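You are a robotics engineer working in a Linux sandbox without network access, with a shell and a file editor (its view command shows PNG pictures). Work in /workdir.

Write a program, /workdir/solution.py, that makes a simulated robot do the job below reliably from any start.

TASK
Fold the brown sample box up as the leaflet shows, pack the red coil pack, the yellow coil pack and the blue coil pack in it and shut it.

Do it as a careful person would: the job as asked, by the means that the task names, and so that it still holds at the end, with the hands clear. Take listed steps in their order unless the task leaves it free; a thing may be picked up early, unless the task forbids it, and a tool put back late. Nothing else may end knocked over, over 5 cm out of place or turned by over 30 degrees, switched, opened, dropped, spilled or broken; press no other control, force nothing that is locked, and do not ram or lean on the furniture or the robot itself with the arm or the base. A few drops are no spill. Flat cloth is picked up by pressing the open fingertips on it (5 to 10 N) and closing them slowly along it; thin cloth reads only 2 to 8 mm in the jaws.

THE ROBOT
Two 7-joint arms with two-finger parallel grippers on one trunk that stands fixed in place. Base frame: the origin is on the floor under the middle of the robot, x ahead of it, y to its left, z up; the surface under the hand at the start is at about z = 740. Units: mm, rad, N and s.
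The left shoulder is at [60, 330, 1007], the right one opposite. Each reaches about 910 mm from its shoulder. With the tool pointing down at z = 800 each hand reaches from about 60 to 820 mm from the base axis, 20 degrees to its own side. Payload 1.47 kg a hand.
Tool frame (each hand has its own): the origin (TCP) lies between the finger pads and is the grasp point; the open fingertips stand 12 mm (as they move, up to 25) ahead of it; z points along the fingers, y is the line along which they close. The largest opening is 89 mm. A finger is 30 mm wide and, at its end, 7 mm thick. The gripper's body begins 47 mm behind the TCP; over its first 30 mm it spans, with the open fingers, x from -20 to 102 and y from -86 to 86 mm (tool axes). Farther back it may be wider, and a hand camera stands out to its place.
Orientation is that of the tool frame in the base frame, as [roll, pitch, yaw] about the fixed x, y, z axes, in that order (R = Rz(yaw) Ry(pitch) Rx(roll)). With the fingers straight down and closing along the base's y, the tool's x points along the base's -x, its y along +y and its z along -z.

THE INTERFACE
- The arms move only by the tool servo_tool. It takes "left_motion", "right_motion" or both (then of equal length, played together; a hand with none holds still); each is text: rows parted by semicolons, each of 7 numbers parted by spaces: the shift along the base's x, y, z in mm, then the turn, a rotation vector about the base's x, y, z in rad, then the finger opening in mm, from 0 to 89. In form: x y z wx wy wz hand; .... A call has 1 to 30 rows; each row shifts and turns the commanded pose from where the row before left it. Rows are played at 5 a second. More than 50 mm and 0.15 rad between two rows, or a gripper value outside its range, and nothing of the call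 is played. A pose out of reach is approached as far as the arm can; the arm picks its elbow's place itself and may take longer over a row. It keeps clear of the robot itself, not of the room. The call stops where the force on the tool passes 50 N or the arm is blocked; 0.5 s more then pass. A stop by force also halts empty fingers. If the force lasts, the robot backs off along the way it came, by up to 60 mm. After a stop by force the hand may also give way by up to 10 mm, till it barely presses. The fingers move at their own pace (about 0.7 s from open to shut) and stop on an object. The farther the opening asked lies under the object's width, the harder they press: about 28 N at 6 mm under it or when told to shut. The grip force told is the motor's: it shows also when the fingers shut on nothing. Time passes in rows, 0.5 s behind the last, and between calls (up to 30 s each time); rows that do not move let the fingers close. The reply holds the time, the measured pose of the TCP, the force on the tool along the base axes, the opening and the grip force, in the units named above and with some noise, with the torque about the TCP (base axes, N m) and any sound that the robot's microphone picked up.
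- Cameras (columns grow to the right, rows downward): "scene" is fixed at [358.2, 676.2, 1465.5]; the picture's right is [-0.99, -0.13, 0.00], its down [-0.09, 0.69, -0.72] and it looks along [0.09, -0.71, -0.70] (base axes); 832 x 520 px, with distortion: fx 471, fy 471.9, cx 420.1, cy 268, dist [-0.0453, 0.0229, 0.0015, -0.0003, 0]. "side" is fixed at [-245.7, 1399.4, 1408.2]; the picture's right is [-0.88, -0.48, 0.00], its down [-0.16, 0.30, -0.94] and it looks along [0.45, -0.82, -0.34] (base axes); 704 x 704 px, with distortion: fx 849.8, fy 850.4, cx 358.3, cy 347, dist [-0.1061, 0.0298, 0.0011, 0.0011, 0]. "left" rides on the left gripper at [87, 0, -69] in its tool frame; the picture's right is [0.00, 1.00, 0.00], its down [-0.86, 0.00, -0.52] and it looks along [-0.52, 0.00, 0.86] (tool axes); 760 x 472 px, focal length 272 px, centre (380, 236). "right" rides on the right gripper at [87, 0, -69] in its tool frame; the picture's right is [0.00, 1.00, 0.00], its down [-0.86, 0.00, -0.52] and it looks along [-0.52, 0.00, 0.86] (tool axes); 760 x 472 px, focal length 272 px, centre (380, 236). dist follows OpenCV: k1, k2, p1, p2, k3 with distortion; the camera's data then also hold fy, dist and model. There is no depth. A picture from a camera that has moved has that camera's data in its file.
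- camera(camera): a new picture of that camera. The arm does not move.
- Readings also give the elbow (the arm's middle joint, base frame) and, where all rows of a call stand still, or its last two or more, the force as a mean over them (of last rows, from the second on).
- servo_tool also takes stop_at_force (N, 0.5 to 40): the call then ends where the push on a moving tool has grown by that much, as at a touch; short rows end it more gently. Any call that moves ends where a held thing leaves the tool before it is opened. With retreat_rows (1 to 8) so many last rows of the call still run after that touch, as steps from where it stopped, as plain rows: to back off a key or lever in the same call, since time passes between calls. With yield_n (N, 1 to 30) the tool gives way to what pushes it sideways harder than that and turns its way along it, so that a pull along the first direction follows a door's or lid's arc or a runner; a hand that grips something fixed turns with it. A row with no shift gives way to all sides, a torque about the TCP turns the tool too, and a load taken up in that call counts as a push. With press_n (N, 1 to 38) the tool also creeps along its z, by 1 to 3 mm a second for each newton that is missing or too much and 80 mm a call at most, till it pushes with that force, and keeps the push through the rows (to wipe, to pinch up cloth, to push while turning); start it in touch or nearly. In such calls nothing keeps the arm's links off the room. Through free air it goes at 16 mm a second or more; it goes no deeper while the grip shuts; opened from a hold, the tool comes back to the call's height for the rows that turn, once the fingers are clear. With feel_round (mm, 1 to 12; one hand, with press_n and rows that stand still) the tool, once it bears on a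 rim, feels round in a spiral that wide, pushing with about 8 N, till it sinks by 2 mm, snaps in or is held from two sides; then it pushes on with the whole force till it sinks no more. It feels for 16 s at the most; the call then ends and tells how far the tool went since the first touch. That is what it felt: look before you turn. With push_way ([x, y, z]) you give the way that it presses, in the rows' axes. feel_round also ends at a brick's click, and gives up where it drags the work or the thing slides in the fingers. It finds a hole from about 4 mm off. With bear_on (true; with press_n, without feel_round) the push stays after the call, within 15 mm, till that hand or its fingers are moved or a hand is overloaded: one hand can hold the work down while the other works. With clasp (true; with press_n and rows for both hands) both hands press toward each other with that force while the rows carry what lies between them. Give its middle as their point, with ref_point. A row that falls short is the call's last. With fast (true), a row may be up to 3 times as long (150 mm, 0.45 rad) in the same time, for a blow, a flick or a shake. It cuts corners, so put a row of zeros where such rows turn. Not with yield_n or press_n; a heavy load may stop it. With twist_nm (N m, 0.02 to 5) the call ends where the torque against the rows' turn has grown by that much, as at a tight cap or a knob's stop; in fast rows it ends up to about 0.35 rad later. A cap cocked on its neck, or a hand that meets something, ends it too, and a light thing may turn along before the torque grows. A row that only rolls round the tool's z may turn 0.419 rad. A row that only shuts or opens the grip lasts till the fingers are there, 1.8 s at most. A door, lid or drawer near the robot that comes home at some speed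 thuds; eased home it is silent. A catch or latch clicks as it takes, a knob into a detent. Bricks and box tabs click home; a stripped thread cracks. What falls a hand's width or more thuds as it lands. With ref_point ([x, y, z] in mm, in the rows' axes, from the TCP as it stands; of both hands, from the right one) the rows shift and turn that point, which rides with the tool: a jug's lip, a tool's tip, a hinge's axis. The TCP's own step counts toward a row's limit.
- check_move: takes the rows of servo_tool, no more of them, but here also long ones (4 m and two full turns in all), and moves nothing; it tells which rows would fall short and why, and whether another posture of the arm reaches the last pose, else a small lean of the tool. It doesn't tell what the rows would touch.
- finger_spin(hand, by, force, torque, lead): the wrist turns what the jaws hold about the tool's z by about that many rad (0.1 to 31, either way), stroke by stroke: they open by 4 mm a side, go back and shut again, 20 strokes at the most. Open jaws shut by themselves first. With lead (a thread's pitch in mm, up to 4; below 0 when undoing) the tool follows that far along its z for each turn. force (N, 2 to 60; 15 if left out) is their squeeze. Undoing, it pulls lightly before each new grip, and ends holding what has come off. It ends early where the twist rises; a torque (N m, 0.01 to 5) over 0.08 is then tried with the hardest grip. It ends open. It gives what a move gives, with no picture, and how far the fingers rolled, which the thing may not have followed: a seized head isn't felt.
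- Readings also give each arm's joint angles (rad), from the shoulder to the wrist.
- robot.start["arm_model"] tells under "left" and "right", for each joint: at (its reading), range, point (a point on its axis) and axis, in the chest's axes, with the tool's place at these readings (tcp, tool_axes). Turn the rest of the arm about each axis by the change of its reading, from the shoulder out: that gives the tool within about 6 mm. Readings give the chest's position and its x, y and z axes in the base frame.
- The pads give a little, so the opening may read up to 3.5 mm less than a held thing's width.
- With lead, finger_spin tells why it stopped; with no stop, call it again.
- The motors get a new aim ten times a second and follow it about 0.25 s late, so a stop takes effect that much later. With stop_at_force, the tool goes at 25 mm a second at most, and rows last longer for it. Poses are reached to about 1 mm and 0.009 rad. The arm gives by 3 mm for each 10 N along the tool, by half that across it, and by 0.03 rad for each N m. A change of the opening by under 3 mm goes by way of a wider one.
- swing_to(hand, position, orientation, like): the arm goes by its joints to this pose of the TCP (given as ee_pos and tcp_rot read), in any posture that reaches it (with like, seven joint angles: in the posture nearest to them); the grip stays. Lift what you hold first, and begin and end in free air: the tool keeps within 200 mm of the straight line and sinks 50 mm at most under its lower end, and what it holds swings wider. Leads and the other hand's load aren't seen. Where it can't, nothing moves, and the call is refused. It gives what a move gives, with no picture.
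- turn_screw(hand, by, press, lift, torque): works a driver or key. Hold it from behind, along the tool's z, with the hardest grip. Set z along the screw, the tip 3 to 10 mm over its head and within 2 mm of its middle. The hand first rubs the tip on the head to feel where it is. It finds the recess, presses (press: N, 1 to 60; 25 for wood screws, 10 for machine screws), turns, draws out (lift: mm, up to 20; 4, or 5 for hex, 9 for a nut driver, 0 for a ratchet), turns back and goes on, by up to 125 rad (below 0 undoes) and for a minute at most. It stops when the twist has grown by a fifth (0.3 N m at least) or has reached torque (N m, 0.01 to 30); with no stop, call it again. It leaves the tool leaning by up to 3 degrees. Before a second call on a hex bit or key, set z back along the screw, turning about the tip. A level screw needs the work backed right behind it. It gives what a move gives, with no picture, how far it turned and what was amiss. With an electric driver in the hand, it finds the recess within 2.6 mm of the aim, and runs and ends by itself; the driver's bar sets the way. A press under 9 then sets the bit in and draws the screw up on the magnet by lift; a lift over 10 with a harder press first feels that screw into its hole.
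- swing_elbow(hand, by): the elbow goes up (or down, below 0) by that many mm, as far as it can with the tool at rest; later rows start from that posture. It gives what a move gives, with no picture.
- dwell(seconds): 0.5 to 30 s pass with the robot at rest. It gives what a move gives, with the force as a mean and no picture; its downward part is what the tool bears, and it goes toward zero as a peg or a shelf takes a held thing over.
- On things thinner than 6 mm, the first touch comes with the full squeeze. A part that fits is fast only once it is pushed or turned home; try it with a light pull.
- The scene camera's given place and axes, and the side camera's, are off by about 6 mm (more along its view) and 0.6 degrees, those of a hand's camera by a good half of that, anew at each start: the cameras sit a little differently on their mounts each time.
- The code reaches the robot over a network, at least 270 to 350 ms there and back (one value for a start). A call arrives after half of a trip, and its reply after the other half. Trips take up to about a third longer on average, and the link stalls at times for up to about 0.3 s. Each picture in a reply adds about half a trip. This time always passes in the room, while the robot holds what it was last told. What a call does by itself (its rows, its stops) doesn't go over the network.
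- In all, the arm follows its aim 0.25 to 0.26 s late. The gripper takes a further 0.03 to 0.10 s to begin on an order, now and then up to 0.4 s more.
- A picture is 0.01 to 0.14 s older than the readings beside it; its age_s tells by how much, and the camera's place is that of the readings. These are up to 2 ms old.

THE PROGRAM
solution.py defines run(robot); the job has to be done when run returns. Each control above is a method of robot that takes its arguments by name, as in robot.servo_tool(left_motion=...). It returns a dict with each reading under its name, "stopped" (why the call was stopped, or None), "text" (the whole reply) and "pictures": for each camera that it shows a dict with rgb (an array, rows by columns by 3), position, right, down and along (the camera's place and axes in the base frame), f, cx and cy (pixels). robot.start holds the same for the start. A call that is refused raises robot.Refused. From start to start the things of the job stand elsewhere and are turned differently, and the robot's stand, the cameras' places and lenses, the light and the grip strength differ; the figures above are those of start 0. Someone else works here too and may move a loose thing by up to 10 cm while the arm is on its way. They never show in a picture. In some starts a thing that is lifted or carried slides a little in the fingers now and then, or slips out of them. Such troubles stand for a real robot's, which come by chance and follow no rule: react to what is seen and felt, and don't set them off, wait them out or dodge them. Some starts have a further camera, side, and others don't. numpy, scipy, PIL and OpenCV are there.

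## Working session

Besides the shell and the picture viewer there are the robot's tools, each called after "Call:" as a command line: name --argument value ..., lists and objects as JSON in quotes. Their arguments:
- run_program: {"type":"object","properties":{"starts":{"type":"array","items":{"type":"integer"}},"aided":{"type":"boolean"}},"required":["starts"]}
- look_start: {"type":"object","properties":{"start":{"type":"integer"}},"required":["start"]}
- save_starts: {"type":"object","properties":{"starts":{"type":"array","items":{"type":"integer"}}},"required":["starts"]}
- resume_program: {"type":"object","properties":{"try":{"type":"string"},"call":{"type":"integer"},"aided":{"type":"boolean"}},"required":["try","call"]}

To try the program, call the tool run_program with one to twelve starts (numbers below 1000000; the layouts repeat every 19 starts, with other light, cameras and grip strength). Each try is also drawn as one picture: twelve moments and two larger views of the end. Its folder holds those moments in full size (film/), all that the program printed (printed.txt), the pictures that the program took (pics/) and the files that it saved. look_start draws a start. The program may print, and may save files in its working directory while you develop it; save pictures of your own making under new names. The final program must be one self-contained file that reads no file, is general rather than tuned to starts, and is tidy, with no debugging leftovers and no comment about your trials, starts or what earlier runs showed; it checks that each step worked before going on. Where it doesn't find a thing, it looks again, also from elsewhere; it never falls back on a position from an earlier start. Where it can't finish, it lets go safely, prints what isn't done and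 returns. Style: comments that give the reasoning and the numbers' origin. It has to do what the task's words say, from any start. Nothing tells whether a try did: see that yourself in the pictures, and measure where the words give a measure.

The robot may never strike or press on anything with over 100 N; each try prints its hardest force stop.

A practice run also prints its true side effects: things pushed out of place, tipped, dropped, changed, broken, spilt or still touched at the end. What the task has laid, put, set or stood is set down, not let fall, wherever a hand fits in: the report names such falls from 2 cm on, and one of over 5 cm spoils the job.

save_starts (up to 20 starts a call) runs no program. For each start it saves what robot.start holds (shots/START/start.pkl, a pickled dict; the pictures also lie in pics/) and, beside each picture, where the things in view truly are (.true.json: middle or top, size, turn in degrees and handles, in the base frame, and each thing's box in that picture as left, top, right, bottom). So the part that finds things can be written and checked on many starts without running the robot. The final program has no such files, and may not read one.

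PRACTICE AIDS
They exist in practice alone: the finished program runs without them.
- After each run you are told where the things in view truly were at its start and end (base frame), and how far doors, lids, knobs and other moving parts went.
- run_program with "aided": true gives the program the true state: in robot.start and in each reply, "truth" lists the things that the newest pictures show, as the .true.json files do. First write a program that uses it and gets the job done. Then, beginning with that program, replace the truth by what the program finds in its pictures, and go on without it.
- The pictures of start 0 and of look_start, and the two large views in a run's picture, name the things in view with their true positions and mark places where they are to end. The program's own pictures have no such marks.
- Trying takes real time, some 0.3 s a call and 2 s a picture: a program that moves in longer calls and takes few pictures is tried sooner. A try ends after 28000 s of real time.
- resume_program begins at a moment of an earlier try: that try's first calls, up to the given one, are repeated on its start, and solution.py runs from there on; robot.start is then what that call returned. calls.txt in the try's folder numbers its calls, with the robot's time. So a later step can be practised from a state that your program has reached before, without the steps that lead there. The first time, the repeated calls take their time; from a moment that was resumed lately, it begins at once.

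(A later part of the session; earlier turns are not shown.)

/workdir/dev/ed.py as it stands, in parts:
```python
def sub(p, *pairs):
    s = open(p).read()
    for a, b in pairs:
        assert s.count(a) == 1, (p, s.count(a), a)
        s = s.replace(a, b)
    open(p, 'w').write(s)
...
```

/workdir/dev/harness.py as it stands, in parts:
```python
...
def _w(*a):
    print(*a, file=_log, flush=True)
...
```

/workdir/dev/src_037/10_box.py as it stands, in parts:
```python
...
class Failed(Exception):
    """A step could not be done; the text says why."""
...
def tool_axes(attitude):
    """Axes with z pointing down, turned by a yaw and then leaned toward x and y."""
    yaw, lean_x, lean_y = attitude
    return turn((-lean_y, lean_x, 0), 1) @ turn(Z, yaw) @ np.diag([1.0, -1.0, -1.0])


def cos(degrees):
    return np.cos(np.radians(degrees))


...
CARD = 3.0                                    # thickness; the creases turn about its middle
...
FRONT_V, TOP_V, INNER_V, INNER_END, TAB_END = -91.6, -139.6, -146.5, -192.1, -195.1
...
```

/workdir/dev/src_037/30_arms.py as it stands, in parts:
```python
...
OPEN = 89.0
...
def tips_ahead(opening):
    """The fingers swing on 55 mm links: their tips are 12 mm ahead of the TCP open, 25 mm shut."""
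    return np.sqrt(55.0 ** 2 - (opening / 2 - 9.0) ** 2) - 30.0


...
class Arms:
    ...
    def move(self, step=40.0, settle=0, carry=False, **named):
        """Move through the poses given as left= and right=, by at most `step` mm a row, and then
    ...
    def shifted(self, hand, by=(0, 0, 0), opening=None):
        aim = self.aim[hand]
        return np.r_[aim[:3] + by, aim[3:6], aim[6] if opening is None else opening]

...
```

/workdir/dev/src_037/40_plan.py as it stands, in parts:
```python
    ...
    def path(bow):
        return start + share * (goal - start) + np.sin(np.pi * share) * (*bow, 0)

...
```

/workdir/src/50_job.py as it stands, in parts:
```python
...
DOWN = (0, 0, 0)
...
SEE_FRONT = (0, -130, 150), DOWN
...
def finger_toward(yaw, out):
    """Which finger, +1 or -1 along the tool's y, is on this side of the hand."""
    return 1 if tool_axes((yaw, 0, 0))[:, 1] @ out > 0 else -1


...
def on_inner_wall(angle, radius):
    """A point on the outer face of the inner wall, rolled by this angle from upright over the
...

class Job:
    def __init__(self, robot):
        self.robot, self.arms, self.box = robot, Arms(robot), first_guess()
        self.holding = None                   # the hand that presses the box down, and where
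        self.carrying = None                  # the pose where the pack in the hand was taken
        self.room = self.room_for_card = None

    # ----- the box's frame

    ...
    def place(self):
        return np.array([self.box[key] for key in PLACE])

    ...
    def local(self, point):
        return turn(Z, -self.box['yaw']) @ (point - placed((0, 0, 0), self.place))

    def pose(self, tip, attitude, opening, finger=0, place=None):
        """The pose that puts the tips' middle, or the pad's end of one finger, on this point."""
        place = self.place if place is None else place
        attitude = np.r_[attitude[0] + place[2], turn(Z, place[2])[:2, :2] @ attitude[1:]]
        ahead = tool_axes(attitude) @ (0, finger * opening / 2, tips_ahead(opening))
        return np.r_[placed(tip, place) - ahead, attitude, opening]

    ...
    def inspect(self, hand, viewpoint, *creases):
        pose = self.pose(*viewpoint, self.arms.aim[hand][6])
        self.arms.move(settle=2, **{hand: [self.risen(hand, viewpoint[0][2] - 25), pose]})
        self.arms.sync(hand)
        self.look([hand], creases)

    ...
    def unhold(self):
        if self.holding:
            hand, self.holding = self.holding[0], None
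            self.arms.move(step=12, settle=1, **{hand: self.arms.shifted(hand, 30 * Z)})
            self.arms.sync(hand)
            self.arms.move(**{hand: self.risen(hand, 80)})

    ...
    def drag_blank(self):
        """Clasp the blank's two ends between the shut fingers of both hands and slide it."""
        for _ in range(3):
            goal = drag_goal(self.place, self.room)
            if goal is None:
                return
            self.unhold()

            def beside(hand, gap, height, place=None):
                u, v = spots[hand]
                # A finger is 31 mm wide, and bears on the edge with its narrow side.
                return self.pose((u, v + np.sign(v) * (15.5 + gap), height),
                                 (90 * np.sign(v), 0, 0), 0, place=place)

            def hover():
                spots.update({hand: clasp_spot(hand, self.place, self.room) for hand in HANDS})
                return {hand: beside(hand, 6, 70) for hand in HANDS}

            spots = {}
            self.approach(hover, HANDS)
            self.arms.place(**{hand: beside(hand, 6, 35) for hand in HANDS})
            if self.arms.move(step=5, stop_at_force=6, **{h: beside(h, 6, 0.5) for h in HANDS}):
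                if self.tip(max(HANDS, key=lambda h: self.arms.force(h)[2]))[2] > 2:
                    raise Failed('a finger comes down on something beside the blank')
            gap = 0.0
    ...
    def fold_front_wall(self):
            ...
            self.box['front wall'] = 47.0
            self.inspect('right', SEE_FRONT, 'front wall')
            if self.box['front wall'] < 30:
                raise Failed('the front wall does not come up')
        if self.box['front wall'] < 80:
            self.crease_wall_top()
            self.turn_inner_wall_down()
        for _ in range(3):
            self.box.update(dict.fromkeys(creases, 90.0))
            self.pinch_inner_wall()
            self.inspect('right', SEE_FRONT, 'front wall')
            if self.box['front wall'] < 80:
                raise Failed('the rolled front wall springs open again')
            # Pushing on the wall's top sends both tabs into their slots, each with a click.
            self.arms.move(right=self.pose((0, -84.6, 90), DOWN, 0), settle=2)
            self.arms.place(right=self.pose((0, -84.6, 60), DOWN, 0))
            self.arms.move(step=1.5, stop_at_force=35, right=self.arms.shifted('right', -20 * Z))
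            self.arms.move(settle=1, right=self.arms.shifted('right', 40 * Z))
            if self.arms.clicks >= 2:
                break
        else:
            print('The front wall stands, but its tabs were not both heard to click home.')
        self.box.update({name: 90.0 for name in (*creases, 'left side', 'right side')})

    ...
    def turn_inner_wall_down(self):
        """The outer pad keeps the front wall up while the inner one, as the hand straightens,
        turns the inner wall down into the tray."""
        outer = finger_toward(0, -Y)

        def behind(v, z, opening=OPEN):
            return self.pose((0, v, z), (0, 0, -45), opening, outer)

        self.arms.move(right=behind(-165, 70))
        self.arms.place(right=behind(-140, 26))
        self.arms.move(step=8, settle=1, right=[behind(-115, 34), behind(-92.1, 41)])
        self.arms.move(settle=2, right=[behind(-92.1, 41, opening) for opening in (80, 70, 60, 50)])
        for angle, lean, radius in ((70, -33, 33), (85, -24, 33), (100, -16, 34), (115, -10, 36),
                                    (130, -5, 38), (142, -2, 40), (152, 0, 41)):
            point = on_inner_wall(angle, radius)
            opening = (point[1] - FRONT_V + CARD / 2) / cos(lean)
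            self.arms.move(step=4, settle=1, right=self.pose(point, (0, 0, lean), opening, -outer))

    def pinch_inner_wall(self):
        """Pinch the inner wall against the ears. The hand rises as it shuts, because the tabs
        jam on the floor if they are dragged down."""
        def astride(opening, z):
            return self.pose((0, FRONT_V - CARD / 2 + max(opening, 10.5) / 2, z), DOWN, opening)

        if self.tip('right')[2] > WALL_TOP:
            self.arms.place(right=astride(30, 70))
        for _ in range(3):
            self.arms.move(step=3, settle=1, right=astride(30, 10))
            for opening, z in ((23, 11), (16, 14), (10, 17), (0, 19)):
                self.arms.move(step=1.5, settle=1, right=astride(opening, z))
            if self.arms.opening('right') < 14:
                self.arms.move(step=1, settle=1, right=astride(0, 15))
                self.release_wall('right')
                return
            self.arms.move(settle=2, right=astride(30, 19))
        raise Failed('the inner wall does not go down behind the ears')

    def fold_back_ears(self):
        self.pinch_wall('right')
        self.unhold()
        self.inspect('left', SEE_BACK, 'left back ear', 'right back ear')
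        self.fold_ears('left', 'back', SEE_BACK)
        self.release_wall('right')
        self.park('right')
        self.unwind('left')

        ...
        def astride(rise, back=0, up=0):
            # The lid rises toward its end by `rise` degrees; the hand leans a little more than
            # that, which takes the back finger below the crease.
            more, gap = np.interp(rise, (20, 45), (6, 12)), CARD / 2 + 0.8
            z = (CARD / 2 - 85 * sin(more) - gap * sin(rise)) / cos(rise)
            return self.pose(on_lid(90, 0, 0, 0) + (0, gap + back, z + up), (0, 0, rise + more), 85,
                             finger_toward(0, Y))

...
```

```bash
cd /workdir; for d in runs/036_* runs/037_* runs/040_*; do echo -n "$(basename $d) "; sed -e 's/J\[[^]]*\]//g' $d/log.txt | awk '/pinch_inner_wall/{p=1} p' | grep -E "fold_front_wall" | grep -E "click|heard|stopped|,[45][0-9]\.[0-9]\) F" | grep -vE ",(59|58|6[0-9])\.[0-9]\) F\([^)]*\) o0  \| [^!]*$" | sed -e 's/l([^)]*) F([^)]*) o0  r/r/' -e 's/[lr][bf]e=[-0-9]*//g' -e 's/[lr]s=[-0-9]*//g' -e 's/stopped in row [0-9]* (right hand): the force on the tool changed by as much as was asked/STOP/' -e 's/; the commanded pose.*//' | cut -c1-170 | awk '{$1=$2=$3=""; print}' | tr '\n' ';'; echo; done
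```

```text
036_start101    r(0.1,-82.8,50.8) F(-5.2,-4.9,17.2) o0 | ! heard: click, click;
036_start102    r(1.2,-82.7,50.3) F(-4.0,-4.7,17.1) o0 | ! heard: click, click;
036_start103    r(-0.3,-83.3,50.6) F(-6.5,-5.1,18.1) o0 | ! heard: click, click;
036_start104    r(0.2,-82.9,51.0) F(-4.6,-3.6,15.2) o0 | ! heard: click, click;
036_start105    r(-0.3,-84.9,57.4) F(-0.3,-1.2,-0.2) o0 |;   r(-0.1,-84.0,50.6) F(-4.6,-3.2,13.8) o0 |;
036_start106    r(1.0,-83.5,50.7) F(-5.8,-5.6,15.6) o0 | ! heard: click, click;
036_start107    r(0.2,-82.9,50.9) F(-5.1,-6.2,16.9) o0 |;   r(-0.3,-82.2,50.1) F(-4.0,-4.8,14.7) o0 | ! heard: click, click;
036_start108    r(-0.4,-83.3,49.8) F(-6.0,-4.9,15.4) o0 | ! heard: click, click;
037_start201    r(-0.2,-83.3,50.8) F(-4.9,-4.9,12.8) o0 | ! heard: click, click;
037_start203    r(0.4,-82.5,49.5) F(-4.8,-4.6,15.9) o0 | ! heard: click, click;
037_start204    r(0.2,-83.3,49.9) F(-6.8,-5.0,19.2) o0 | ! heard: click, click;
037_start205    r(0.2,-82.7,50.8) F(-4.1,-3.0,15.3) o0 | ! heard: click, click;
037_start206    r(0.7,-83.5,49.8) F(-6.5,-5.4,17.2) o0 | ! heard: click, click;
037_start207    r(0.5,-83.3,49.4) F(-6.6,-4.3,16.9) o0 | ! heard: click, click;
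037_start208    r(1.2,-84.0,50.6) F(-7.2,-6.9,19.9) o0 | ! heard: click, click;
037_start209    r(0.1,-83.8,50.6) F(-6.4,-7.5,19.4) o0 | ! heard: click, click;
037_start210    r(0.2,-82.4,49.6) F(-5.2,-3.8,17.8) o0 | ! heard: click, click;
037_start211    r(-1.4,-83.8,50.6) F(-5.9,-5.1,17.7) o0 | ! heard: click, click;
040_start107    r(0.3,-83.2,50.8) F(-1.8,-6.0,14.4) o0 | fw=91 iw=96 wt=84 ! heard: click, click;
040_start208    r(1.4,-81.6,50.7) F(-3.2,-2.7,15.4) o0 | fw=91 iw=96 wt=83 ! heard: click, click;
040_start301    r(0.4,-83.1,49.9) F(-6.4,-6.5,19.5) o0 | fw=91 iw=90 wt=89 ! heard: click, click;
040_start302    r(0.2,-82.9,50.4) F(-6.4,-5.7,19.5) o0 | fw=91 iw=90 wt=90 ! heard: click, click;
040_start303    r(0.4,-81.4,50.2) F(0.0,5.8,8.0) o0 | fw=90 iw=109 wt=70;
040_start304    r(-0.3,-83.1,50.8) F(-3.9,-5.0,18.8) o0 | fw=91 iw=93 wt=86 ! heard: click, click;
```

```bash
cd /workdir; cp -r src dev/src_040; cat dev/ed.py; python3 - <<'E'
exec(open('dev/ed.py').read())
sub('src/50_job.py',
("""        for angle, lean, radius in ((70, -33, 33), (85, -24, 33), (100, -16, 34), (115, -10, 36),
                                    (130, -5, 38), (142, -2, 40), (152, 0, 41)):
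            point = on_inner_wall(angle, radius)
            opening = (point[1] - FRONT_V + CARD / 2) / cos(lean)
            self.arms.move(step=4, settle=1, right=self.pose(point, (0, 0, lean), opening, -outer))
""",
"""        # These openings span from the front wall to the point that is pushed. None changes by under
        # 3 mm, for then the fingers would open wide in between and slip past the wall's edge.
        for angle, lean, radius, opening in ((70, -33, 33, 46), (85, -24, 33, 46), (100, -16, 34.5, 46),
                                             (115, -10, 35.5, 43), (130, -5, 37.5, 39.5),
                                             (142, -2, 40, 35.5), (152, 0, 41, 30)):
            self.arms.move(step=4, settle=1, right=self.pose(on_inner_wall(angle, radius), (0, 0, lean),
                                                             opening, -outer))
            if self.arms.opening('right') > opening + 6:
                raise Failed('the finger has slipped off the inner wall')
""".replace('35.5, 43)', '35, 42.8)').replace('37.5, 39.5', '37.5, 39.5')),
("""                self.arms.move(step=1, settle=1, right=astride(0, 15))
""",
"""                self.arms.move(step=1, stop_at_force=30, right=astride(0, 7))
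"""),
("""        for _ in range(3):
            self.box.update(dict.fromkeys(creases, 90.0))
            self.pinch_inner_wall()
            self.inspect('right', SEE_FRONT, 'front wall')
            if self.box['front wall'] < 80:
                raise Failed('the rolled front wall springs open again')
            # Pushing on the wall's top sends both tabs into their slots, each with a click.
            self.arms.move(right=self.pose((0, -84.6, 90), DOWN, 0), settle=2)
            self.arms.place(right=self.pose((0, -84.6, 60), DOWN, 0))
            self.arms.move(step=1.5, stop_at_force=35, right=self.arms.shifted('right', -20 * Z))
            self.arms.move(settle=1, right=self.arms.shifted('right', 40 * Z))
            if self.arms.clicks >= 2:
                break
        else:
""",
"""        self.box.update(dict.fromkeys(creases, 90.0))
        for _ in range(3):
            for work in (self.pinch_inner_wall, self.press_wall_top):
                work()
                self.inspect('right', SEE_FRONT, 'front wall')
                if self.box['front wall'] < 80:
                    raise Failed('the rolled front wall springs open again')
            if self.arms.clicks >= 2:
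                break
        else:
"""),
("""    def fold_back_ears(self):
""",
"""    def press_wall_top(self):
        \"\"\"Pushing on the wall's top sends both tabs right into their slots, each with a click.\"\"\"
        self.arms.move(right=self.pose((0, -85, 90), DOWN, 0), settle=2)
        self.arms.place(right=self.pose((0, -85, 60), DOWN, 0))
        self.arms.move(step=1.5, stop_at_force=35, right=self.arms.shifted('right', -20 * Z))
        self.arms.move(settle=1, right=self.arms.shifted('right', 40 * Z))

    def fold_back_ears(self):
"""))
E
cat > dev/e14.py <<'E'

# ---- experiment: stop after the front wall; in odd starts spoil the first roll on purpose
_fbe = Job.fold_back_ears
def _stop(j):
    _w('STOP clicks', j.arms.clicks); j.unhold(); j.inspect('right', SEE_FRONT, 'front wall'); raise SystemExit
Job.fold_back_ears = _stop
_tid = Job.turn_inner_wall_down
_n = [0]
def _bad(self):
    _n[0] += 1
    if _n[0] > 1 or not SPOIL(self): return _tid(self)
    _w('SPOILING')
    outer = finger_toward(0, -Y)
    def behind(v, z, opening=OPEN): return self.pose((0, v, z), (0, 0, -45), opening, outer)
    self.arms.move(right=behind(-165, 70)); self.arms.place(right=behind(-140, 26))
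    self.arms.move(step=8, settle=1, right=[behind(-115, 34), behind(-92.1, 41)])
    self.arms.move(settle=2, right=[behind(-92.1, 41, o) for o in (80, 70)])
    for angle, lean, radius, opening in ((85, -24, 33, 66), (85, -24, 33, 46), (100, -16, 34.5, 46), (115, -10, 35, 42.8), (130, -5, 37.5, 39.5), (142, -2, 40, 35.5), (152, 0, 41, 30)):
        p = self.pose(on_inner_wall(angle, radius), (0, 0, lean), 46 if opening == 66 else opening, -outer)
        if opening == 66: p = self.pose(self.local(p[:3] + tool_axes(p[3:6]) @ (0, outer * 23, tips_ahead(46))), (0, 0, lean), 66, outer)
        self.arms.move(step=4, settle=1, right=p)
Job.turn_inner_wall_down = _bad
def SPOIL(j): return int(abs(j.robot.start['left_joint angles'][0]) * 1000) % 2 == 1
_r2 = run
def run(robot):
    try: _r2(robot)
    except SystemExit: pass
E
./mk.sh dev/harness.py dev/e14.py; python3 - <<'E'
import sys; sys.path.insert(0,'/workdir')
exec(open('/workdir/src/10_box.py').read()); 
src=open('/workdir/src/50_job.py').read(); exec(src[:src.index('class Job')])
for angle, lean, radius, opening in ((70, -33, 33, 46), (85, -24, 33, 46), (100, -16, 34.5, 46),(115, -10, 35, 42.8), (130, -5, 37.5, 39.5),(142, -2, 40, 35.5), (152, 0, 41, 30)):
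    p=on_inner_wall(angle,radius); print(angle, opening, round((p[1]-FRONT_V+1.5)/cos(lean),1))
E
```

```text
def sub(p, *pairs):
    s = open(p).read()
    for a, b in pairs:
        assert s.count(a) == 1, (p, s.count(a), a)
        s = s.replace(a, b)
    open(p, 'w').write(s)
def between(p, a, b):
    s = open(p).read(); i = s.index(a); return s[i:s.index(b, i)]
1703 solution.py
70 46 46.6
85 46 46.1
100 46 45.7
115 42.8 42.7
130 39.5 39.5
142 35.5 35.5
152 30 30.3
```

Call:
run_program --starts '[303,107,208,304,305,306,307,308]' --aided true

```text
start 303: the program ran to its end; ended at 788 s after 375 calls; force stops 0; side effects: none; picture: runs/041_start303/film.png
truly, at the start (base frame, mm): brown sample box middle [370.0, 82.0, 741.0], turned -18.0 degrees; red coil pack middle [347.0, -223.0, 757.0], turned -160.0 degrees; brown sample box inside top [370.0, 84.0, 743.0], turned -18.0 degrees; yellow coil pack middle [367.0, -286.0, 757.0], turned -165.0 degrees; blue coil pack middle [388.0, -349.0, 757.0], turned -161.0 degrees; sample board middle [367.0, -286.0, 743.0], turned -162.0 degrees; brown sample box right side middle [475.0, 47.0, 741.0], turned to 0.0 degrees (shut 90.0, open 0.0); brown sample box front wall middle [333.0, -28.0, 741.0], turned to -0.0 degrees (shut 90.0, open 0.0); brown sample box wall top middle [324.0, -53.0, 741.0], turned to -0.0 degrees (shut 90.0, open 0.0); brown sample box back wall middle [406.0, 192.0, 741.0], turned to -0.0 degrees (shut 90.0, open 0.0); brown sample box left side middle [265.0, 117.0, 741.0], turned to 0.0 degrees (shut 90.0, open 0.0); brown sample box right front ear middle [437.0, -64.0, 741.0], turned to -0.0 degrees (shut 90.0, open 0.0); brown sample box right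 back ear middle [511.0, 157.0, 741.0], turned to 0.0 degrees (shut 90.0, open 0.0); brown sample box inner wall middle [316.0, -79.0, 741.0], turned to 0.0 degrees (shut 90.0, open 0.0); brown sample box left front ear middle [228.0, 6.0, 741.0], turned to -0.0 degrees (shut 90.0, open 0.0); brown sample box left back ear middle [301.0, 227.0, 741.0], turned to 0.0 degrees (shut 90.0, open 0.0)
truly, at the end (base frame, mm): brown sample box middle [388.0, 127.0, 741.0], turned -2.0 degrees; red coil pack middle [347.0, -223.0, 757.0], turned -160.0 degrees; brown sample box inside top [388.0, 128.0, 743.0], turned -2.0 degrees; yellow coil pack middle [367.0, -286.0, 757.0], turned -165.0 degrees; blue coil pack middle [388.0, -349.0, 757.0], turned -161.0 degrees; sample board middle [367.0, -286.0, 743.0], turned -162.0 degrees; brown sample box lid flap middle [397.0, 459.0, 742.0], turned to 0.0 degrees (shut 90.0, open 0.0); brown sample box lid middle [394.0, 353.0, 742.0], turned to -0.0 degrees (shut 90.0, open 0.0); brown sample box wall top middle [385.0, 6.0, 783.0], turned to 36.4 degrees (shut 90.0, open 0.0); brown sample box inner wall middle [385.0, 28.0, 793.0], turned to 73.5 degrees (shut 90.0, open 0.0); brown sample box left lid wing middle [293.0, 359.0, 742.0], turned to -0.0 degrees (shut 90.0, open 0.0); brown sample box right lid wing middle [495.0, 353.0, 742.0], turned to -0.0 degrees (shut 90.0, open 0.0); brown sample box front wall middle [385.0, 20.0, 761.0], turned to 52.0 degrees (shut 90.0, open 0.0); brown sample box right front ear middle [445.0, 34.0, 767.0], turned to 84.5 degrees (shut 90.0, open 0.0); brown sample box left front ear middle [327.0, 38.0, 766.0], turned to 85.9 degrees (shut 90.0, open 0.0); brown sample box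 right back ear middle [484.0, 239.0, 765.0], turned to -11.7 degrees (shut 90.0, open 0.0)
truly, parts that move: brown sample box right side turns from 90 (shut) to 0 (open) degrees: 0 at the start, 0 to 146.5 on the way, 86.4 at the end; brown sample box front wall turns from 90 (shut) to 0 (open) degrees: -0 at the start, -0.1 to 90.7 on the way, 52 at the end; brown sample box wall top turns from 90 (shut) to 0 (open) degrees: -0 at the start, -0 to 84.9 on the way, 36.4 at the end; brown sample box back wall turns from 90 (shut) to 0 (open) degrees: -0 at the start, -0 to 2.9 on the way, 0 at the end; brown sample box left side turns from 90 (shut) to 0 (open) degrees: 0 at the start, 0 to 157.7 on the way, 88.1 at the end; brown sample box right front ear turns from 90 (shut) to 0 (open) degrees: -0 at the start, -27.9 to 137.9 on the way, 84.5 at the end; brown sample box right back ear turns from 90 (shut) to 0 (open) degrees: 0 at the start, -27.9 to 0.1 on the way, -11.7 at the end; brown sample box inner wall turns from 90 (shut) to 0 (open) degrees: 0 at the start, 0 to 124.4 on the way, 73.5 at the end
Could not fold the front wall up and roll it over: the rolled front wall springs open again.
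Could not fold the front wall up and roll it over: the rolled front wall springs open again.
Could not fold the front wall up and roll it over: the rolled front wall springs open again.
Could not fold the front wall up and roll it over: the rolled front wall springs open again.
Not done: fold the front wall up and roll it over; fold the back ears in; fold the back wall up; fold the wings and the flap; lay the tray down; pack the red coil pack; pack the yellow coil pack; pack the blue coil pack; swing the lid over; shut the box.
t=788 fw=52 iw=74 lfe=86 rbe=-12 rfe=84 wt=36

start 107: the program ran to its end; ended at 431 s after 207 calls; force stops 0; side effects: none; picture: runs/041_start107/film.png
truly, at the start (base frame, mm): brown sample box middle [354.0, 6.0, 741.0], turned 9.0 degrees; red coil pack middle [447.0, -305.0, 757.0], turned 90.0 degrees; brown sample box inside top [354.0, 8.0, 743.0], turned 9.0 degrees; yellow coil pack middle [381.0, -302.0, 757.0], turned 85.0 degrees; blue coil pack middle [315.0, -299.0, 757.0], turned 89.0 degrees; sample board middle [381.0, -302.0, 743.0], turned 88.0 degrees; brown sample box front wall middle [372.0, -108.0, 741.0], turned to -0.0 degrees (shut 90.0, open 0.0); brown sample box right side middle [463.0, 24.0, 741.0], turned to 0.0 degrees (shut 90.0, open 0.0); brown sample box wall top middle [376.0, -135.0, 741.0], turned to -0.0 degrees (shut 90.0, open 0.0); brown sample box right front ear middle [481.0, -92.0, 741.0], turned to -0.0 degrees (shut 90.0, open 0.0); brown sample box inner wall middle [380.0, -162.0, 741.0], turned to 0.0 degrees (shut 90.0, open 0.0); brown sample box left side middle [245.0, -11.0, 741.0], turned to 0.0 degrees (shut 90.0, open 0.0); brown sample box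 back wall middle [336.0, 121.0, 741.0], turned to -0.0 degrees (shut 90.0, open 0.0); brown sample box left front ear middle [263.0, -127.0, 741.0], turned to -0.0 degrees (shut 90.0, open 0.0); brown sample box right back ear middle [445.0, 137.0, 741.0], turned to 0.0 degrees (shut 90.0, open 0.0); brown sample box left back ear middle [227.0, 103.0, 741.0], turned to 0.0 degrees (shut 90.0, open 0.0)
truly, at the end (base frame, mm): brown sample box middle [360.0, 271.0, 741.0], turned -3.0 degrees; red coil pack middle [447.0, -305.0, 757.0], turned 90.0 degrees; brown sample box inside top [360.0, 273.0, 743.0], turned -3.0 degrees; yellow coil pack middle [381.0, -302.0, 757.0], turned 85.0 degrees; blue coil pack middle [315.0, -299.0, 757.0], turned 89.0 degrees; brown sample box back wall middle [367.0, 387.0, 742.0], turned to 0.2 degrees (shut 90.0, open 0.0); brown sample box left back ear middle [266.0, 389.0, 765.0], turned to -30.3 degrees (shut 90.0, open 0.0); brown sample box right back ear middle [457.0, 381.0, 765.0], turned to -8.3 degrees (shut 90.0, open 0.0); brown sample box wall top middle [354.0, 183.0, 790.0], turned to 84.2 degrees (shut 90.0, open 0.0); brown sample box left side middle [273.0, 277.0, 766.0], turned to 90.0 degrees (shut 90.0, open 0.0); brown sample box right side middle [446.0, 266.0, 766.0], turned to 88.9 degrees (shut 90.0, open 0.0); brown sample box front wall middle [354.0, 180.0, 766.0], turned to 89.4 degrees (shut 90.0, open 0.0); brown sample box inner wall middle [355.0, 187.0, 767.0], turned to 94.9 degrees (shut 90.0, open 0.0); brown sample box left front ear middle [297.0, 187.0, 766.0], turned to 89.6 degrees (shut 90.0, open 0.0); brown sample box right front ear middle [412.0, 180.0, 766.0], turned to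 89.6 degrees (shut 90.0, open 0.0); brown sample box lid middle [373.0, 497.0, 742.0], turned to -0.2 degrees (shut 90.0, open 0.0)
truly, parts that move: brown sample box front wall turns from 90 (shut) to 0 (open) degrees: -0 at the start, -0.1 to 90.7 on the way, 89.4 at the end; brown sample box right side turns from 90 (shut) to 0 (open) degrees: 0 at the start, 0 to 144.2 on the way, 88.9 at the end; brown sample box wall top turns from 90 (shut) to 0 (open) degrees: -0 at the start, -0 to 98.1 on the way, 84.2 at the end; brown sample box right front ear turns from 90 (shut) to 0 (open) degrees: -0 at the start, -22.2 to 139.2 on the way, 89.6 at the end; brown sample box inner wall turns from 90 (shut) to 0 (open) degrees: 0 at the start, 0 to 108.6 on the way, 94.9 at the end; brown sample box left side turns from 90 (shut) to 0 (open) degrees: 0 at the start, 0 to 155.2 on the way, 90 at the end; brown sample box back wall turns from 90 (shut) to 0 (open) degrees: -0 at the start, -0 to 1.3 on the way, 0.2 at the end; brown sample box left front ear turns from 90 (shut) to 0 (open) degrees: -0 at the start, -60.3 to 138.6 on the way, 89.6 at the end

start 208: the program ran to its end; ended at 438 s after 214 calls; force stops 0; side effects: none; picture: runs/041_start208/film.png
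truly, at the start (base frame, mm): brown sample box middle [370.0, 82.0, 741.0], turned -18.0 degrees; red coil pack middle [347.0, -223.0, 757.0], turned -160.0 degrees; brown sample box inside top [370.0, 84.0, 743.0], turned -18.0 degrees; yellow coil pack middle [367.0, -286.0, 757.0], turned -165.0 degrees; blue coil pack middle [388.0, -349.0, 757.0], turned -161.0 degrees; sample board middle [367.0, -286.0, 743.0], turned -162.0 degrees; box leaflet middle [693.0, 91.0, 873.0], turned -90.0 degrees; brown sample box right side middle [475.0, 47.0, 741.0], turned to 0.0 degrees (shut 90.0, open 0.0); brown sample box right front ear middle [437.0, -64.0, 741.0], turned to -0.0 degrees (shut 90.0, open 0.0); brown sample box right back ear middle [511.0, 157.0, 741.0], turned to 0.0 degrees (shut 90.0, open 0.0); brown sample box inner wall middle [316.0, -79.0, 741.0], turned to 0.0 degrees (shut 90.0, open 0.0); brown sample box front wall middle [333.0, -28.0, 741.0], turned to -0.0 degrees (shut 90.0, open 0.0); brown sample box wall top middle [324.0, -53.0, 741.0], turned to -0.0 degrees (shut 90.0, open 0.0); brown sample box back wall middle [406.0, 192.0, 741.0], turned to -0.0 degrees (shut 90.0, open 0.0); brown sample box right lid wing middle [538.0, 268.0, 741.0], turned to 0.0 degrees (shut 90.0, open 0.0); brown sample box left side middle [265.0, 117.0, 741.0], turned to 0.0 degrees (shut 90.0, open 0.0)
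truly, at the end (base frame, mm): brown sample box middle [384.0, 126.0, 741.0], turned -1.0 degrees; red coil pack middle [347.0, -223.0, 757.0], turned -160.0 degrees; brown sample box inside top [384.0, 128.0, 743.0], turned -1.0 degrees; yellow coil pack middle [367.0, -286.0, 757.0], turned -165.0 degrees; blue coil pack middle [388.0, -349.0, 757.0], turned -161.0 degrees; brown sample box back wall middle [385.0, 242.0, 742.0], turned to 0.1 degrees (shut 90.0, open 0.0); brown sample box left back ear middle [283.0, 238.0, 765.0], turned to -34.0 degrees (shut 90.0, open 0.0); brown sample box right back ear middle [477.0, 240.0, 765.0], turned to -9.5 degrees (shut 90.0, open 0.0); brown sample box wall top middle [383.0, 37.0, 790.0], turned to 89.7 degrees (shut 90.0, open 0.0); brown sample box left side middle [297.0, 127.0, 766.0], turned to 89.7 degrees (shut 90.0, open 0.0); brown sample box right side middle [471.0, 125.0, 766.0], turned to 89.2 degrees (shut 90.0, open 0.0); brown sample box front wall middle [383.0, 34.0, 766.0], turned to 89.4 degrees (shut 90.0, open 0.0); brown sample box inner wall middle [383.0, 41.0, 766.0], turned to 89.5 degrees (shut 90.0, open 0.0); brown sample box left front ear middle [326.0, 38.0, 766.0], turned to 89.6 degrees (shut 90.0, open 0.0); brown sample box right front ear middle [441.0, 37.0, 766.0], turned to 89.6 degrees (shut 90.0, open 0.0); brown sample box lid middle [386.0, 352.0, 742.0], turned to -0.2 degrees (shut 90.0, open 0.0)
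truly, parts that move: brown sample box right side turns from 90 (shut) to 0 (open) degrees: 0 at the start, 0 to 144.9 on the way, 89.2 at the end; brown sample box right front ear turns from 90 (shut) to 0 (open) degrees: -0 at the start, -24.2 to 136.4 on the way, 89.6 at the end; brown sample box right back ear turns from 90 (shut) to 0 (open) degrees: 0 at the start, -24.2 to 0.1 on the way, -9.5 at the end; brown sample box inner wall turns from 90 (shut) to 0 (open) degrees: 0 at the start, 0 to 106.6 on the way, 89.5 at the end; brown sample box front wall turns from 90 (shut) to 0 (open) degrees: -0 at the start, -0.1 to 90.6 on the way, 89.4 at the end; brown sample box wall top turns from 90 (shut) to 0 (open) degrees: -0 at the start, -0 to 95.1 on the way, 89.7 at the end; brown sample box back wall turns from 90 (shut) to 0 (open) degrees: -0 at the start, -0 to 0.9 on the way, 0.1 at the end; brown sample box right lid wing turns from 90 (shut) to 0 (open) degrees: 0 at the start, 0 to 0 on the way, 0 at the end

start 304: the program ran to its end; ended at 740 s after 366 calls; force stops 0; side effects: none; picture: runs/041_start304/film.png
truly, at the start (base frame, mm): brown sample box middle [401.0, 12.0, 741.0], turned -7.0 degrees; red coil pack middle [563.0, -335.0, 757.0], turned 69.0 degrees; brown sample box inside top [401.0, 13.0, 743.0], turned -7.0 degrees; yellow coil pack middle [503.0, -308.0, 757.0], turned 64.0 degrees; blue coil pack middle [442.0, -282.0, 757.0], turned 68.0 degrees; sample board middle [503.0, -308.0, 743.0], turned 67.0 degrees; brown sample box right side middle [511.0, -2.0, 741.0], turned to 0.0 degrees (shut 90.0, open 0.0); brown sample box right back ear middle [525.0, 112.0, 741.0], turned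 to 0.0 degrees (shut 90.0, open 0.0); brown sample box back wall middle [415.0, 126.0, 741.0], turned to -0.0 degrees (shut 90.0, open 0.0); brown sample box right front ear middle [496.0, -119.0, 741.0], turned to -0.0 degrees (shut 90.0, open 0.0); brown sample box front wall middle [386.0, -103.0, 741.0], turned to -0.0 degrees (shut 90.0, open 0.0); brown sample box wall top middle [383.0, -131.0, 741.0], turned to -0.0 degrees (shut 90.0, open 0.0); brown sample box left side middle [291.0, 25.0, 741.0], turned to 0.0 degrees (shut 90.0, open 0.0); brown sample box inner wall middle [380.0, -157.0, 741.0], turned to 0.0 degrees (shut 90.0, open 0.0); brown sample box left back ear middle [305.0, 140.0, 741.0], turned to 0.0 degrees (shut 90.0, open 0.0); brown sample box left front ear middle [277.0, -91.0, 741.0], turned to -0.0 degrees (shut 90.0, open 0.0)
truly, at the end (base frame, mm): brown sample box middle [413.0, 154.0, 741.0], turned -5.0 degrees; red coil pack middle [563.0, -335.0, 757.0], turned 69.0 degrees; brown sample box inside top [413.0, 156.0, 743.0], turned -5.0 degrees; yellow coil pack middle [503.0, -308.0, 757.0], turned 64.0 degrees; blue coil pack middle [442.0, -282.0, 757.0], turned 68.0 degrees; brown sample box lid flap middle [442.0, 485.0, 742.0], turned to 0.0 degrees (shut 90.0, open 0.0); sample board middle [503.0, -308.0, 743.0], turned 67.0 degrees; brown sample box lid middle [433.0, 379.0, 742.0], turned to -0.1 degrees (shut 90.0, open 0.0); brown sample box wall top middle [402.0, 33.0, 783.0], turned to 34.5 degrees (shut 90.0, open 0.0); brown sample box right lid wing middle [534.0, 374.0, 742.0], turned to -0.0 degrees (shut 90.0, open 0.0); brown sample box left lid wing middle [333.0, 391.0, 742.0], turned to -0.0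 degrees (shut 90.0, open 0.0); brown sample box inner wall middle [404.0, 55.0, 795.0], turned to 71.8 degrees (shut 90.0, open 0.0); brown sample box front wall middle [403.0, 48.0, 761.0], turned to 52.0 degrees (shut 90.0, open 0.0); brown sample box right front ear middle [464.0, 58.0, 768.0], turned to 84.2 degrees (shut 90.0, open 0.0); brown sample box left front ear middle [347.0, 69.0, 766.0], turned to 85.9 degrees (shut 90.0, open 0.0); brown sample box right back ear middle [516.0, 260.0, 765.0], turned to -10.8 degrees (shut 90.0, open 0.0)
truly, parts that move: brown sample box right side turns from 90 (shut) to 0 (open) degrees: 0 at the start, 0 to 145.7 on the way, 85.9 at the end; brown sample box right back ear turns from 90 (shut) to 0 (open) degrees: 0 at the start, -26.6 to 0.1 on the way, -10.8 at the end; brown sample box back wall turns from 90 (shut) to 0 (open) degrees: -0 at the start, -0 to 2.9 on the way, 0 at the end; brown sample box right front ear turns from 90 (shut) to 0 (open) degrees: -0 at the start, -26.6 to 133.3 on the way, 84.2 at the end; brown sample box front wall turns from 90 (shut) to 0 (open) degrees: -0 at the start, -0.1 to 90.6 on the way, 52 at the end; brown sample box wall top turns from 90 (shut) to 0 (open) degrees: -0 at the start, -0 to 80.8 on the way, 34.5 at the end; brown sample box left side turns from 90 (shut) to 0 (open) degrees: 0 at the start, 0 to 153.3 on the way, 88.1 at the end; brown sample box inner wall turns from 90 (shut) to 0 (open) degrees: 0 at the start, 0 to 121.8 on the way, 71.8 at the end
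Could not fold the front wall up and roll it over: the inner wall does not go down behind the ears.
Could not fold the front wall up and roll it over: the finger has slipped off the inner wall.
Could not fold the front wall up and roll it over: the rolled front wall springs open again.
Could not fold the front wall up and roll it over: the rolled front wall springs open again.
Not done: fold the front wall up and roll it over; fold the back ears in; fold the back wall up; fold the wings and the flap; lay the tray down; pack the red coil pack; pack the yellow coil pack; pack the blue coil pack; swing the lid over; shut the box.
t=740 fw=52 iw=72 lfe=86 rbe=-11 rfe=84 wt=34

start 305: the program ran to its end; ended at 451 s after 218 calls; force stops 0; side effects: none; picture: runs/041_start305/film.png
truly, at the start (base frame, mm): brown sample box middle [414.0, 152.0, 741.0], turned -31.0 degrees; red coil pack middle [448.0, -169.0, 757.0], turned -85.0 degrees; brown sample box inside top [415.0, 154.0, 743.0], turned -31.0 degrees; yellow coil pack middle [514.0, -166.0, 757.0], turned -90.0 degrees; blue coil pack middle [580.0, -162.0, 757.0], turned -86.0 degrees; sample board middle [514.0, -166.0, 743.0], turned -87.0 degrees; brown sample box right front ear middle [449.0, -6.0, 741.0], turned to -0.0 degrees (shut 90.0, open 0.0); brown sample box right side middle [509.0, 95.0, 741.0], turned to 0.0 degrees (shut 90.0, open 0.0); brown sample box back wall middle [474.0, 251.0, 741.0], turned to -0.0 degrees (shut 90.0, open 0.0); brown sample box front wall middle [355.0, 53.0, 741.0], turned to -0.0 degrees (shut 90.0, open 0.0); brown sample box left side middle [320.0, 209.0, 741.0], turned to 0.0 degrees (shut 90.0, open 0.0); brown sample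 box right back ear middle [569.0, 194.0, 741.0], turned to 0.0 degrees (shut 90.0, open 0.0); brown sample box inner wall middle [327.0, 6.0, 741.0], turned to 0.0 degrees (shut 90.0, open 0.0); brown sample box wall top middle [341.0, 29.0, 741.0], turned to -0.0 degrees (shut 90.0, open 0.0); brown sample box left back ear middle [379.0, 308.0, 741.0], turned to 0.0 degrees (shut 90.0, open 0.0); brown sample box left front ear middle [259.0, 108.0, 741.0], turned to -0.0 degrees (shut 90.0, open 0.0)
truly, at the end (base frame, mm): brown sample box middle [412.0, 140.0, 741.0], turned -1.0 degrees; red coil pack middle [448.0, -169.0, 757.0], turned -85.0 degrees; brown sample box inside top [412.0, 142.0, 743.0], turned -1.0 degrees; yellow coil pack middle [514.0, -166.0, 757.0], turned -90.0 degrees; blue coil pack middle [580.0, -162.0, 757.0], turned -86.0 degrees; brown sample box back wall middle [413.0, 256.0, 742.0], turned to 0.0 degrees (shut 90.0, open 0.0); brown sample box left back ear middle [311.0, 252.0, 765.0], turned to -34.2 degrees (shut 90.0, open 0.0); brown sample box wall top middle [411.0, 52.0, 790.0], turned to 85.7 degrees (shut 90.0, open 0.0); brown sample box left side middle [325.0, 141.0, 766.0], turned to 89.9 degrees (shut 90.0, open 0.0); brown sample box right back ear middle [505.0, 254.0, 765.0], turned to -10.6 degrees (shut 90.0, open 0.0); brown sample box right side middle [498.0, 139.0, 766.0], turned to 89.0 degrees (shut 90.0, open 0.0); brown sample box front wall middle [411.0, 49.0, 766.0], turned to 89.4 degrees (shut 90.0, open 0.0); brown sample box inner wall middle [411.0, 56.0, 766.0], turned to 93.5 degrees (shut 90.0, open 0.0); brown sample box left front ear middle [353.0, 53.0, 766.0], turned to 89.6 degrees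 (shut 90.0, open 0.0); brown sample box right front ear middle [468.0, 51.0, 766.0], turned to 89.6 degrees (shut 90.0, open 0.0); brown sample box lid middle [414.0, 367.0, 742.0], turned to -0.0 degrees (shut 90.0, open 0.0)
truly, parts that move: brown sample box right front ear turns from 90 (shut) to 0 (open) degrees: -0 at the start, -26 to 138.5 on the way, 89.6 at the end; brown sample box right side turns from 90 (shut) to 0 (open) degrees: 0 at the start, 0 to 145.5 on the way, 89 at the end; brown sample box back wall turns from 90 (shut) to 0 (open) degrees: -0 at the start, -0 to 1.8 on the way, 0 at the end; brown sample box front wall turns from 90 (shut) to 0 (open) degrees: -0 at the start, -0.1 to 90.8 on the way, 89.4 at the end; brown sample box left side turns from 90 (shut) to 0 (open) degrees: 0 at the start, 0 to 156.7 on the way, 89.9 at the end; brown sample box right back ear turns from 90 (shut) to 0 (open) degrees: 0 at the start, -26 to 0.1 on the way, -10.6 at the end; brown sample box inner wall turns from 90 (shut) to 0 (open) degrees: 0 at the start, 0 to 109.9 on the way, 93.5 at the end; brown sample box wall top turns from 90 (shut) to 0 (open) degrees: -0 at the start, -0 to 97.3 on the way, 85.7 at the end

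start 306: the program ran to its end; ended at 457 s after 219 calls; force stops 0; side effects: none; picture: runs/041_start306/film.png
truly, at the start (base frame, mm): brown sample box middle [420.0, 192.0, 741.0], turned 15.0 degrees; red coil pack middle [555.0, -222.0, 757.0], turned 71.0 degrees; brown sample box inside top [419.0, 194.0, 743.0], turned 15.0 degrees; yellow coil pack middle [493.0, -198.0, 757.0], turned 66.0 degrees; blue coil pack middle [431.0, -175.0, 757.0], turned 70.0 degrees; brown sample box front wall middle [449.0, 80.0, 741.0], turned to -0.0 degrees (shut 90.0, open 0.0); sample board middle [493.0, -198.0, 743.0], turned 69.0 degrees; brown sample box right side middle [527.0, 221.0, 741.0], turned to 0.0 degrees (shut 90.0, open 0.0); brown sample box wall top middle [456.0, 54.0, 741.0], turned to -0.0 degrees (shut 90.0, open 0.0); brown sample box left side middle [313.0, 164.0, 741.0], turned to 0.0 degrees (shut 90.0, open 0.0); brown sample box right front ear middle [556.0, 107.0, 741.0], turned to -0.0 degrees (shut 90.0, open 0.0); brown sample box back wall middle [390.0, 304.0, 741.0], turned to -0.0 degrees (shut 90.0, open 0.0); brown sample box inner wall middle [463.0, 28.0, 741.0], turned to 0.0 degrees (shut 90.0, open 0.0); brown sample box left front ear middle [343.0, 51.0, 741.0], turned to -0.0 degrees (shut 90.0, open 0.0); brown sample box right back ear middle [497.0, 332.0, 741.0], turned to 0.0 degrees (shut 90.0, open 0.0); box leaflet middle [718.0, 156.0, 873.0], turned -84.0 degrees
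truly, at the end (base frame, mm): brown sample box middle [402.0, 127.0, 741.0], turned 0.0 degrees; red coil pack middle [555.0, -222.0, 757.0], turned 71.0 degrees; brown sample box inside top [403.0, 128.0, 743.0], turned 0.0 degrees; yellow coil pack middle [493.0, -198.0, 757.0], turned 66.0 degrees; blue coil pack middle [431.0, -175.0, 757.0], turned 70.0 degrees; brown sample box back wall middle [403.0, 243.0, 742.0], turned to 0.1 degrees (shut 90.0, open 0.0); brown sample box left back ear middle [303.0, 239.0, 765.0], turned to -29.7 degrees (shut 90.0, open 0.0); brown sample box right back ear middle [496.0, 241.0, 765.0], turned to -12.2 degrees (shut 90.0, open 0.0); brown sample box wall top middle [402.0, 38.0, 790.0], turned to 86.7 degrees (shut 90.0, open 0.0); brown sample box left side middle [316.0, 127.0, 766.0], turned to 89.6 degrees (shut 90.0, open 0.0); brown sample box right side middle [489.0, 126.0, 766.0], turned to 89.1 degrees (shut 90.0, open 0.0); brown sample box front wall middle [402.0, 35.0, 766.0], turned to 89.4 degrees (shut 90.0, open 0.0); brown sample box inner wall middle [402.0, 42.0, 766.0], turned to 92.4 degrees (shut 90.0, open 0.0); brown sample box left front ear middle [344.0, 39.0, 766.0], turned to 89.6 degrees (shut 90.0, open 0.0); brown sample box right front ear middle [460.0, 38.0, 766.0], turned to 89.6 degrees (shut 90.0, open 0.0); brown sample box lid middle [404.0, 353.0, 742.0], turned to -0.2 degrees (shut 90.0, open 0.0)
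truly, parts that move: brown sample box front wall turns from 90 (shut) to 0 (open) degrees: -0 at the start, -0.1 to 90.7 on the way, 89.4 at the end; brown sample box right side turns from 90 (shut) to 0 (open) degrees: 0 at the start, 0 to 146.6 on the way, 89.1 at the end; brown sample box wall top turns from 90 (shut) to 0 (open) degrees: -0 at the start, -0 to 92.1 on the way, 86.7 at the end; brown sample box left side turns from 90 (shut) to 0 (open) degrees: 0 at the start, 0 to 154.5 on the way, 89.6 at the end; brown sample box right front ear turns from 90 (shut) to 0 (open) degrees: -0 at the start, -27.9 to 137.9 on the way, 89.6 at the end; brown sample box back wall turns from 90 (shut) to 0 (open) degrees: -0 at the start, -0 to 2.7 on the way, 0.1 at the end; brown sample box inner wall turns from 90 (shut) to 0 (open) degrees: 0 at the start, 0 to 109.2 on the way, 92.4 at the end; brown sample box left front ear turns from 90 (shut) to 0 (open) degrees: -0 at the start, -58.1 to 138.9 on the way, 89.6 at the end

start 307: the program ran to its end; ended at 428 s after 214 calls; force stops 0; side effects: none; picture: runs/041_start307/film.png
truly, at the start (base frame, mm): brown sample box middle [472.0, 227.0, 741.0], turned 31.0 degrees; red coil pack middle [620.0, -195.0, 757.0], turned 61.0 degrees; brown sample box inside top [471.0, 228.0, 743.0], turned 31.0 degrees; yellow coil pack middle [563.0, -160.0, 757.0], turned 56.0 degrees; blue coil pack middle [507.0, -126.0, 757.0], turned 60.0 degrees; brown sample box left front ear middle [437.0, 70.0, 741.0], turned to -0.0 degrees (shut 90.0, open 0.0); brown sample box left side middle [377.0, 171.0, 741.0], turned to 0.0 degrees (shut 90.0, open 0.0); brown sample box front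 wall middle [531.0, 127.0, 741.0], turned to -0.0 degrees (shut 90.0, open 0.0); brown sample box wall top middle [545.0, 104.0, 741.0], turned to -0.0 degrees (shut 90.0, open 0.0); brown sample box inner wall middle [559.0, 81.0, 741.0], turned to 0.0 degrees (shut 90.0, open 0.0); sample board middle [563.0, -160.0, 743.0], turned 59.0 degrees; brown sample box left back ear middle [318.0, 270.0, 741.0], turned to 0.0 degrees (shut 90.0, open 0.0); brown sample box right front ear middle [627.0, 182.0, 741.0], turned to -0.0 degrees (shut 90.0, open 0.0); brown sample box back wall middle [413.0, 327.0, 741.0], turned to -0.0 degrees (shut 90.0, open 0.0); brown sample box right side middle [567.0, 283.0, 741.0], turned to 0.0 degrees (shut 90.0, open 0.0); brown sample box right back ear middle [508.0, 382.0, 741.0], turned to 0.0 degrees (shut 90.0, open 0.0)
truly, at the end (base frame, mm): brown sample box middle [461.0, 182.0, 741.0], turned -1.0 degrees; red coil pack middle [620.0, -195.0, 757.0], turned 61.0 degrees; brown sample box inside top [461.0, 184.0, 743.0], turned -1.0 degrees; yellow coil pack middle [563.0, -160.0, 757.0], turned 56.0 degrees; blue coil pack middle [507.0, -126.0, 757.0], turned 60.0 degrees; brown sample box back wall middle [463.0, 298.0, 742.0], turned to 0.1 degrees (shut 90.0, open 0.0); brown sample box left back ear middle [363.0, 296.0, 765.0], turned to -28.2 degrees (shut 90.0, open 0.0); brown sample box left side middle [374.0, 184.0, 766.0], turned to 88.8 degrees (shut 90.0, open 0.0); brown sample box wall top middle [460.0, 94.0, 790.0], turned to 79.7 degrees (shut 90.0, open 0.0); brown sample box right back ear middle [555.0, 296.0, 765.0], turned to -9.9 degrees (shut 90.0, open 0.0); brown sample box right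 side middle [548.0, 181.0, 766.0], turned to 88.8 degrees (shut 90.0, open 0.0); brown sample box front wall middle [460.0, 91.0, 766.0], turned to 89.5 degrees (shut 90.0, open 0.0); brown sample box inner wall middle [460.0, 98.0, 767.0], turned to 99.3 degrees (shut 90.0, open 0.0); brown sample box left front ear middle [402.0, 95.0, 766.0], turned to 89.6 degrees (shut 90.0, open 0.0); brown sample box right front ear middle [518.0, 93.0, 766.0], turned to 89.6 degrees (shut 90.0, open 0.0); brown sample box lid middle [465.0, 409.0, 742.0], turned to -0.1 degrees (shut 90.0, open 0.0)
truly, parts that move: brown sample box left front ear turns from 90 (shut) to 0 (open) degrees: -0 at the start, -56.1 to 138.7 on the way, 89.6 at the end; brown sample box left side turns from 90 (shut) to 0 (open) degrees: 0 at the start, 0 to 153.9 on the way, 88.8 at the end; brown sample box front wall turns from 90 (shut) to 0 (open) degrees: -0 at the start, -0.1 to 90.9 on the way, 89.5 at the end; brown sample box wall top turns from 90 (shut) to 0 (open) degrees: -0 at the start, -0 to 81.2 on the way, 79.7 at the end; brown sample box inner wall turns from 90 (shut) to 0 (open) degrees: 0 at the start, 0 to 112 on the way, 99.3 at the end; brown sample box left back ear turns from 90 (shut) to 0 (open) degrees: 0 at the start, -56.1 to 0.1 on the way, -28.2 at the end; brown sample box right front ear turns from 90 (shut) to 0 (open) degrees: -0 at the start, -25.1 to 134.3 on the way, 89.6 at the end; brown sample box back wall turns from 90 (shut) to 0 (open) degrees: -0 at the start, -0 to 1.6 on the way, 0.1 at the end

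start 308: the program ran to its end; ended at 436 s after 211 calls; force stops 0; side effects: none; picture: runs/041_start308/film.png
truly, at the start (base frame, mm): brown sample box middle [421.0, 64.0, 741.0], turned 29.0 degrees; red coil pack middle [556.0, -183.0, 757.0], turned -126.0 degrees; brown sample box inside top [421.0, 65.0, 743.0], turned 29.0 degrees; yellow coil pack middle [608.0, -224.0, 757.0], turned -131.0 degrees; blue coil pack middle [660.0, -265.0, 757.0], turned -127.0 degrees; brown sample box right side middle [518.0, 117.0, 741.0], turned to 0.0 degrees (shut 90.0, open 0.0); brown sample box back wall middle [366.0, 165.0, 741.0], turned to -0.0 degrees (shut 90.0, open 0.0); brown sample box right back ear middle [463.0, 218.0, 741.0], turned to 0.0 degrees (shut 90.0, open 0.0); brown sample box left side middle [324.0, 10.0, 741.0], turned to 0.0 degrees (shut 90.0, open 0.0); brown sample box left back ear middle [269.0, 112.0, 741.0], turned to 0.0 degrees (shut 90.0, open 0.0); brown sample box lid middle [313.0, 262.0, 741.0], turned to -0.0 degrees (shut 90.0, open 0.0); brown sample box front wall middle [477.0, -38.0, 741.0], turned to -0.0 degrees (shut 90.0, open 0.0); brown sample box right lid wing middle [399.0, 313.0, 741.0], turned to 0.0 degrees (shut 90.0, open 0.0); brown sample box right front ear middle [575.0, 14.0, 741.0], turned to -0.0 degrees (shut 90.0, open 0.0); brown sample box wall top middle [490.0, -62.0, 741.0], turned to -0.0 degrees (shut 90.0, open 0.0); box leaflet middle [727.0, 189.0, 873.0], turned -93.0 degrees
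truly, at the end (base frame, mm): brown sample box middle [406.0, 125.0, 741.0], turned -2.0 degrees; red coil pack middle [556.0, -183.0, 757.0], turned -126.0 degrees; brown sample box inside top [406.0, 126.0, 743.0], turned -2.0 degrees; yellow coil pack middle [608.0, -224.0, 757.0], turned -131.0 degrees; blue coil pack middle [660.0, -265.0, 757.0], turned -127.0 degrees; brown sample box back wall middle [410.0, 240.0, 742.0], turned to 0.2 degrees (shut 90.0, open 0.0); brown sample box left back ear middle [308.0, 238.0, 765.0], turned to -34.5 degrees (shut 90.0, open 0.0); brown sample box right back ear middle [501.0, 237.0, 765.0], turned to -9.2 degrees (shut 90.0, open 0.0); brown sample box wall top middle [404.0, 36.0, 790.0], turned to 89.3 degrees (shut 90.0, open 0.0); brown sample box left side middle [320.0, 127.0, 766.0], turned to 90.0 degrees (shut 90.0, open 0.0); brown sample box right side middle [493.0, 122.0, 766.0], turned to 89.2 degrees (shut 90.0, open 0.0); brown sample box front wall middle [404.0, 33.0, 766.0], turned to 89.4 degrees (shut 90.0, open 0.0); brown sample box inner wall middle [404.0, 40.0, 766.0], turned to 89.9 degrees (shut 90.0, open 0.0); brown sample box left front ear middle [347.0, 38.0, 766.0], turned to 89.6 degrees (shut 90.0, open 0.0); brown sample box right front ear middle [461.0, 35.0, 766.0], turned to 89.6 degrees (shut 90.0, open 0.0); brown sample box lid middle [413.0, 351.0, 742.0], turned to -0.3 degrees (shut 90.0, open 0.0)
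truly, parts that move: brown sample box right side turns from 90 (shut) to 0 (open) degrees: 0 at the start, 0 to 144.7 on the way, 89.2 at the end; brown sample box back wall turns from 90 (shut) to 0 (open) degrees: -0 at the start, -0 to 1 on the way, 0.2 at the end; brown sample box right back ear turns from 90 (shut) to 0 (open) degrees: 0 at the start, -23.6 to 0.1 on the way, -9.2 at the end; brown sample box left side turns from 90 (shut) to 0 (open) degrees: 0 at the start, 0 to 156.7 on the way, 90 at the end; brown sample box left back ear turns from 90 (shut) to 0 (open) degrees: 0 at the start, -65.2 to 0.1 on the way, -34.5 at the end; brown sample box lid turns from 90 (shut) to 0 (open) degrees: -0 at the start, -0.6 to 0.2 on the way, -0.3 at the end; brown sample box front wall turns from 90 (shut) to 0 (open) degrees: -0 at the start, -0.1 to 90.6 on the way, 89.4 at the end; brown sample box right lid wing turns from 90 (shut) to 0 (open) degrees: 0 at the start, 0 to 0 on the way, 0 at the end
```

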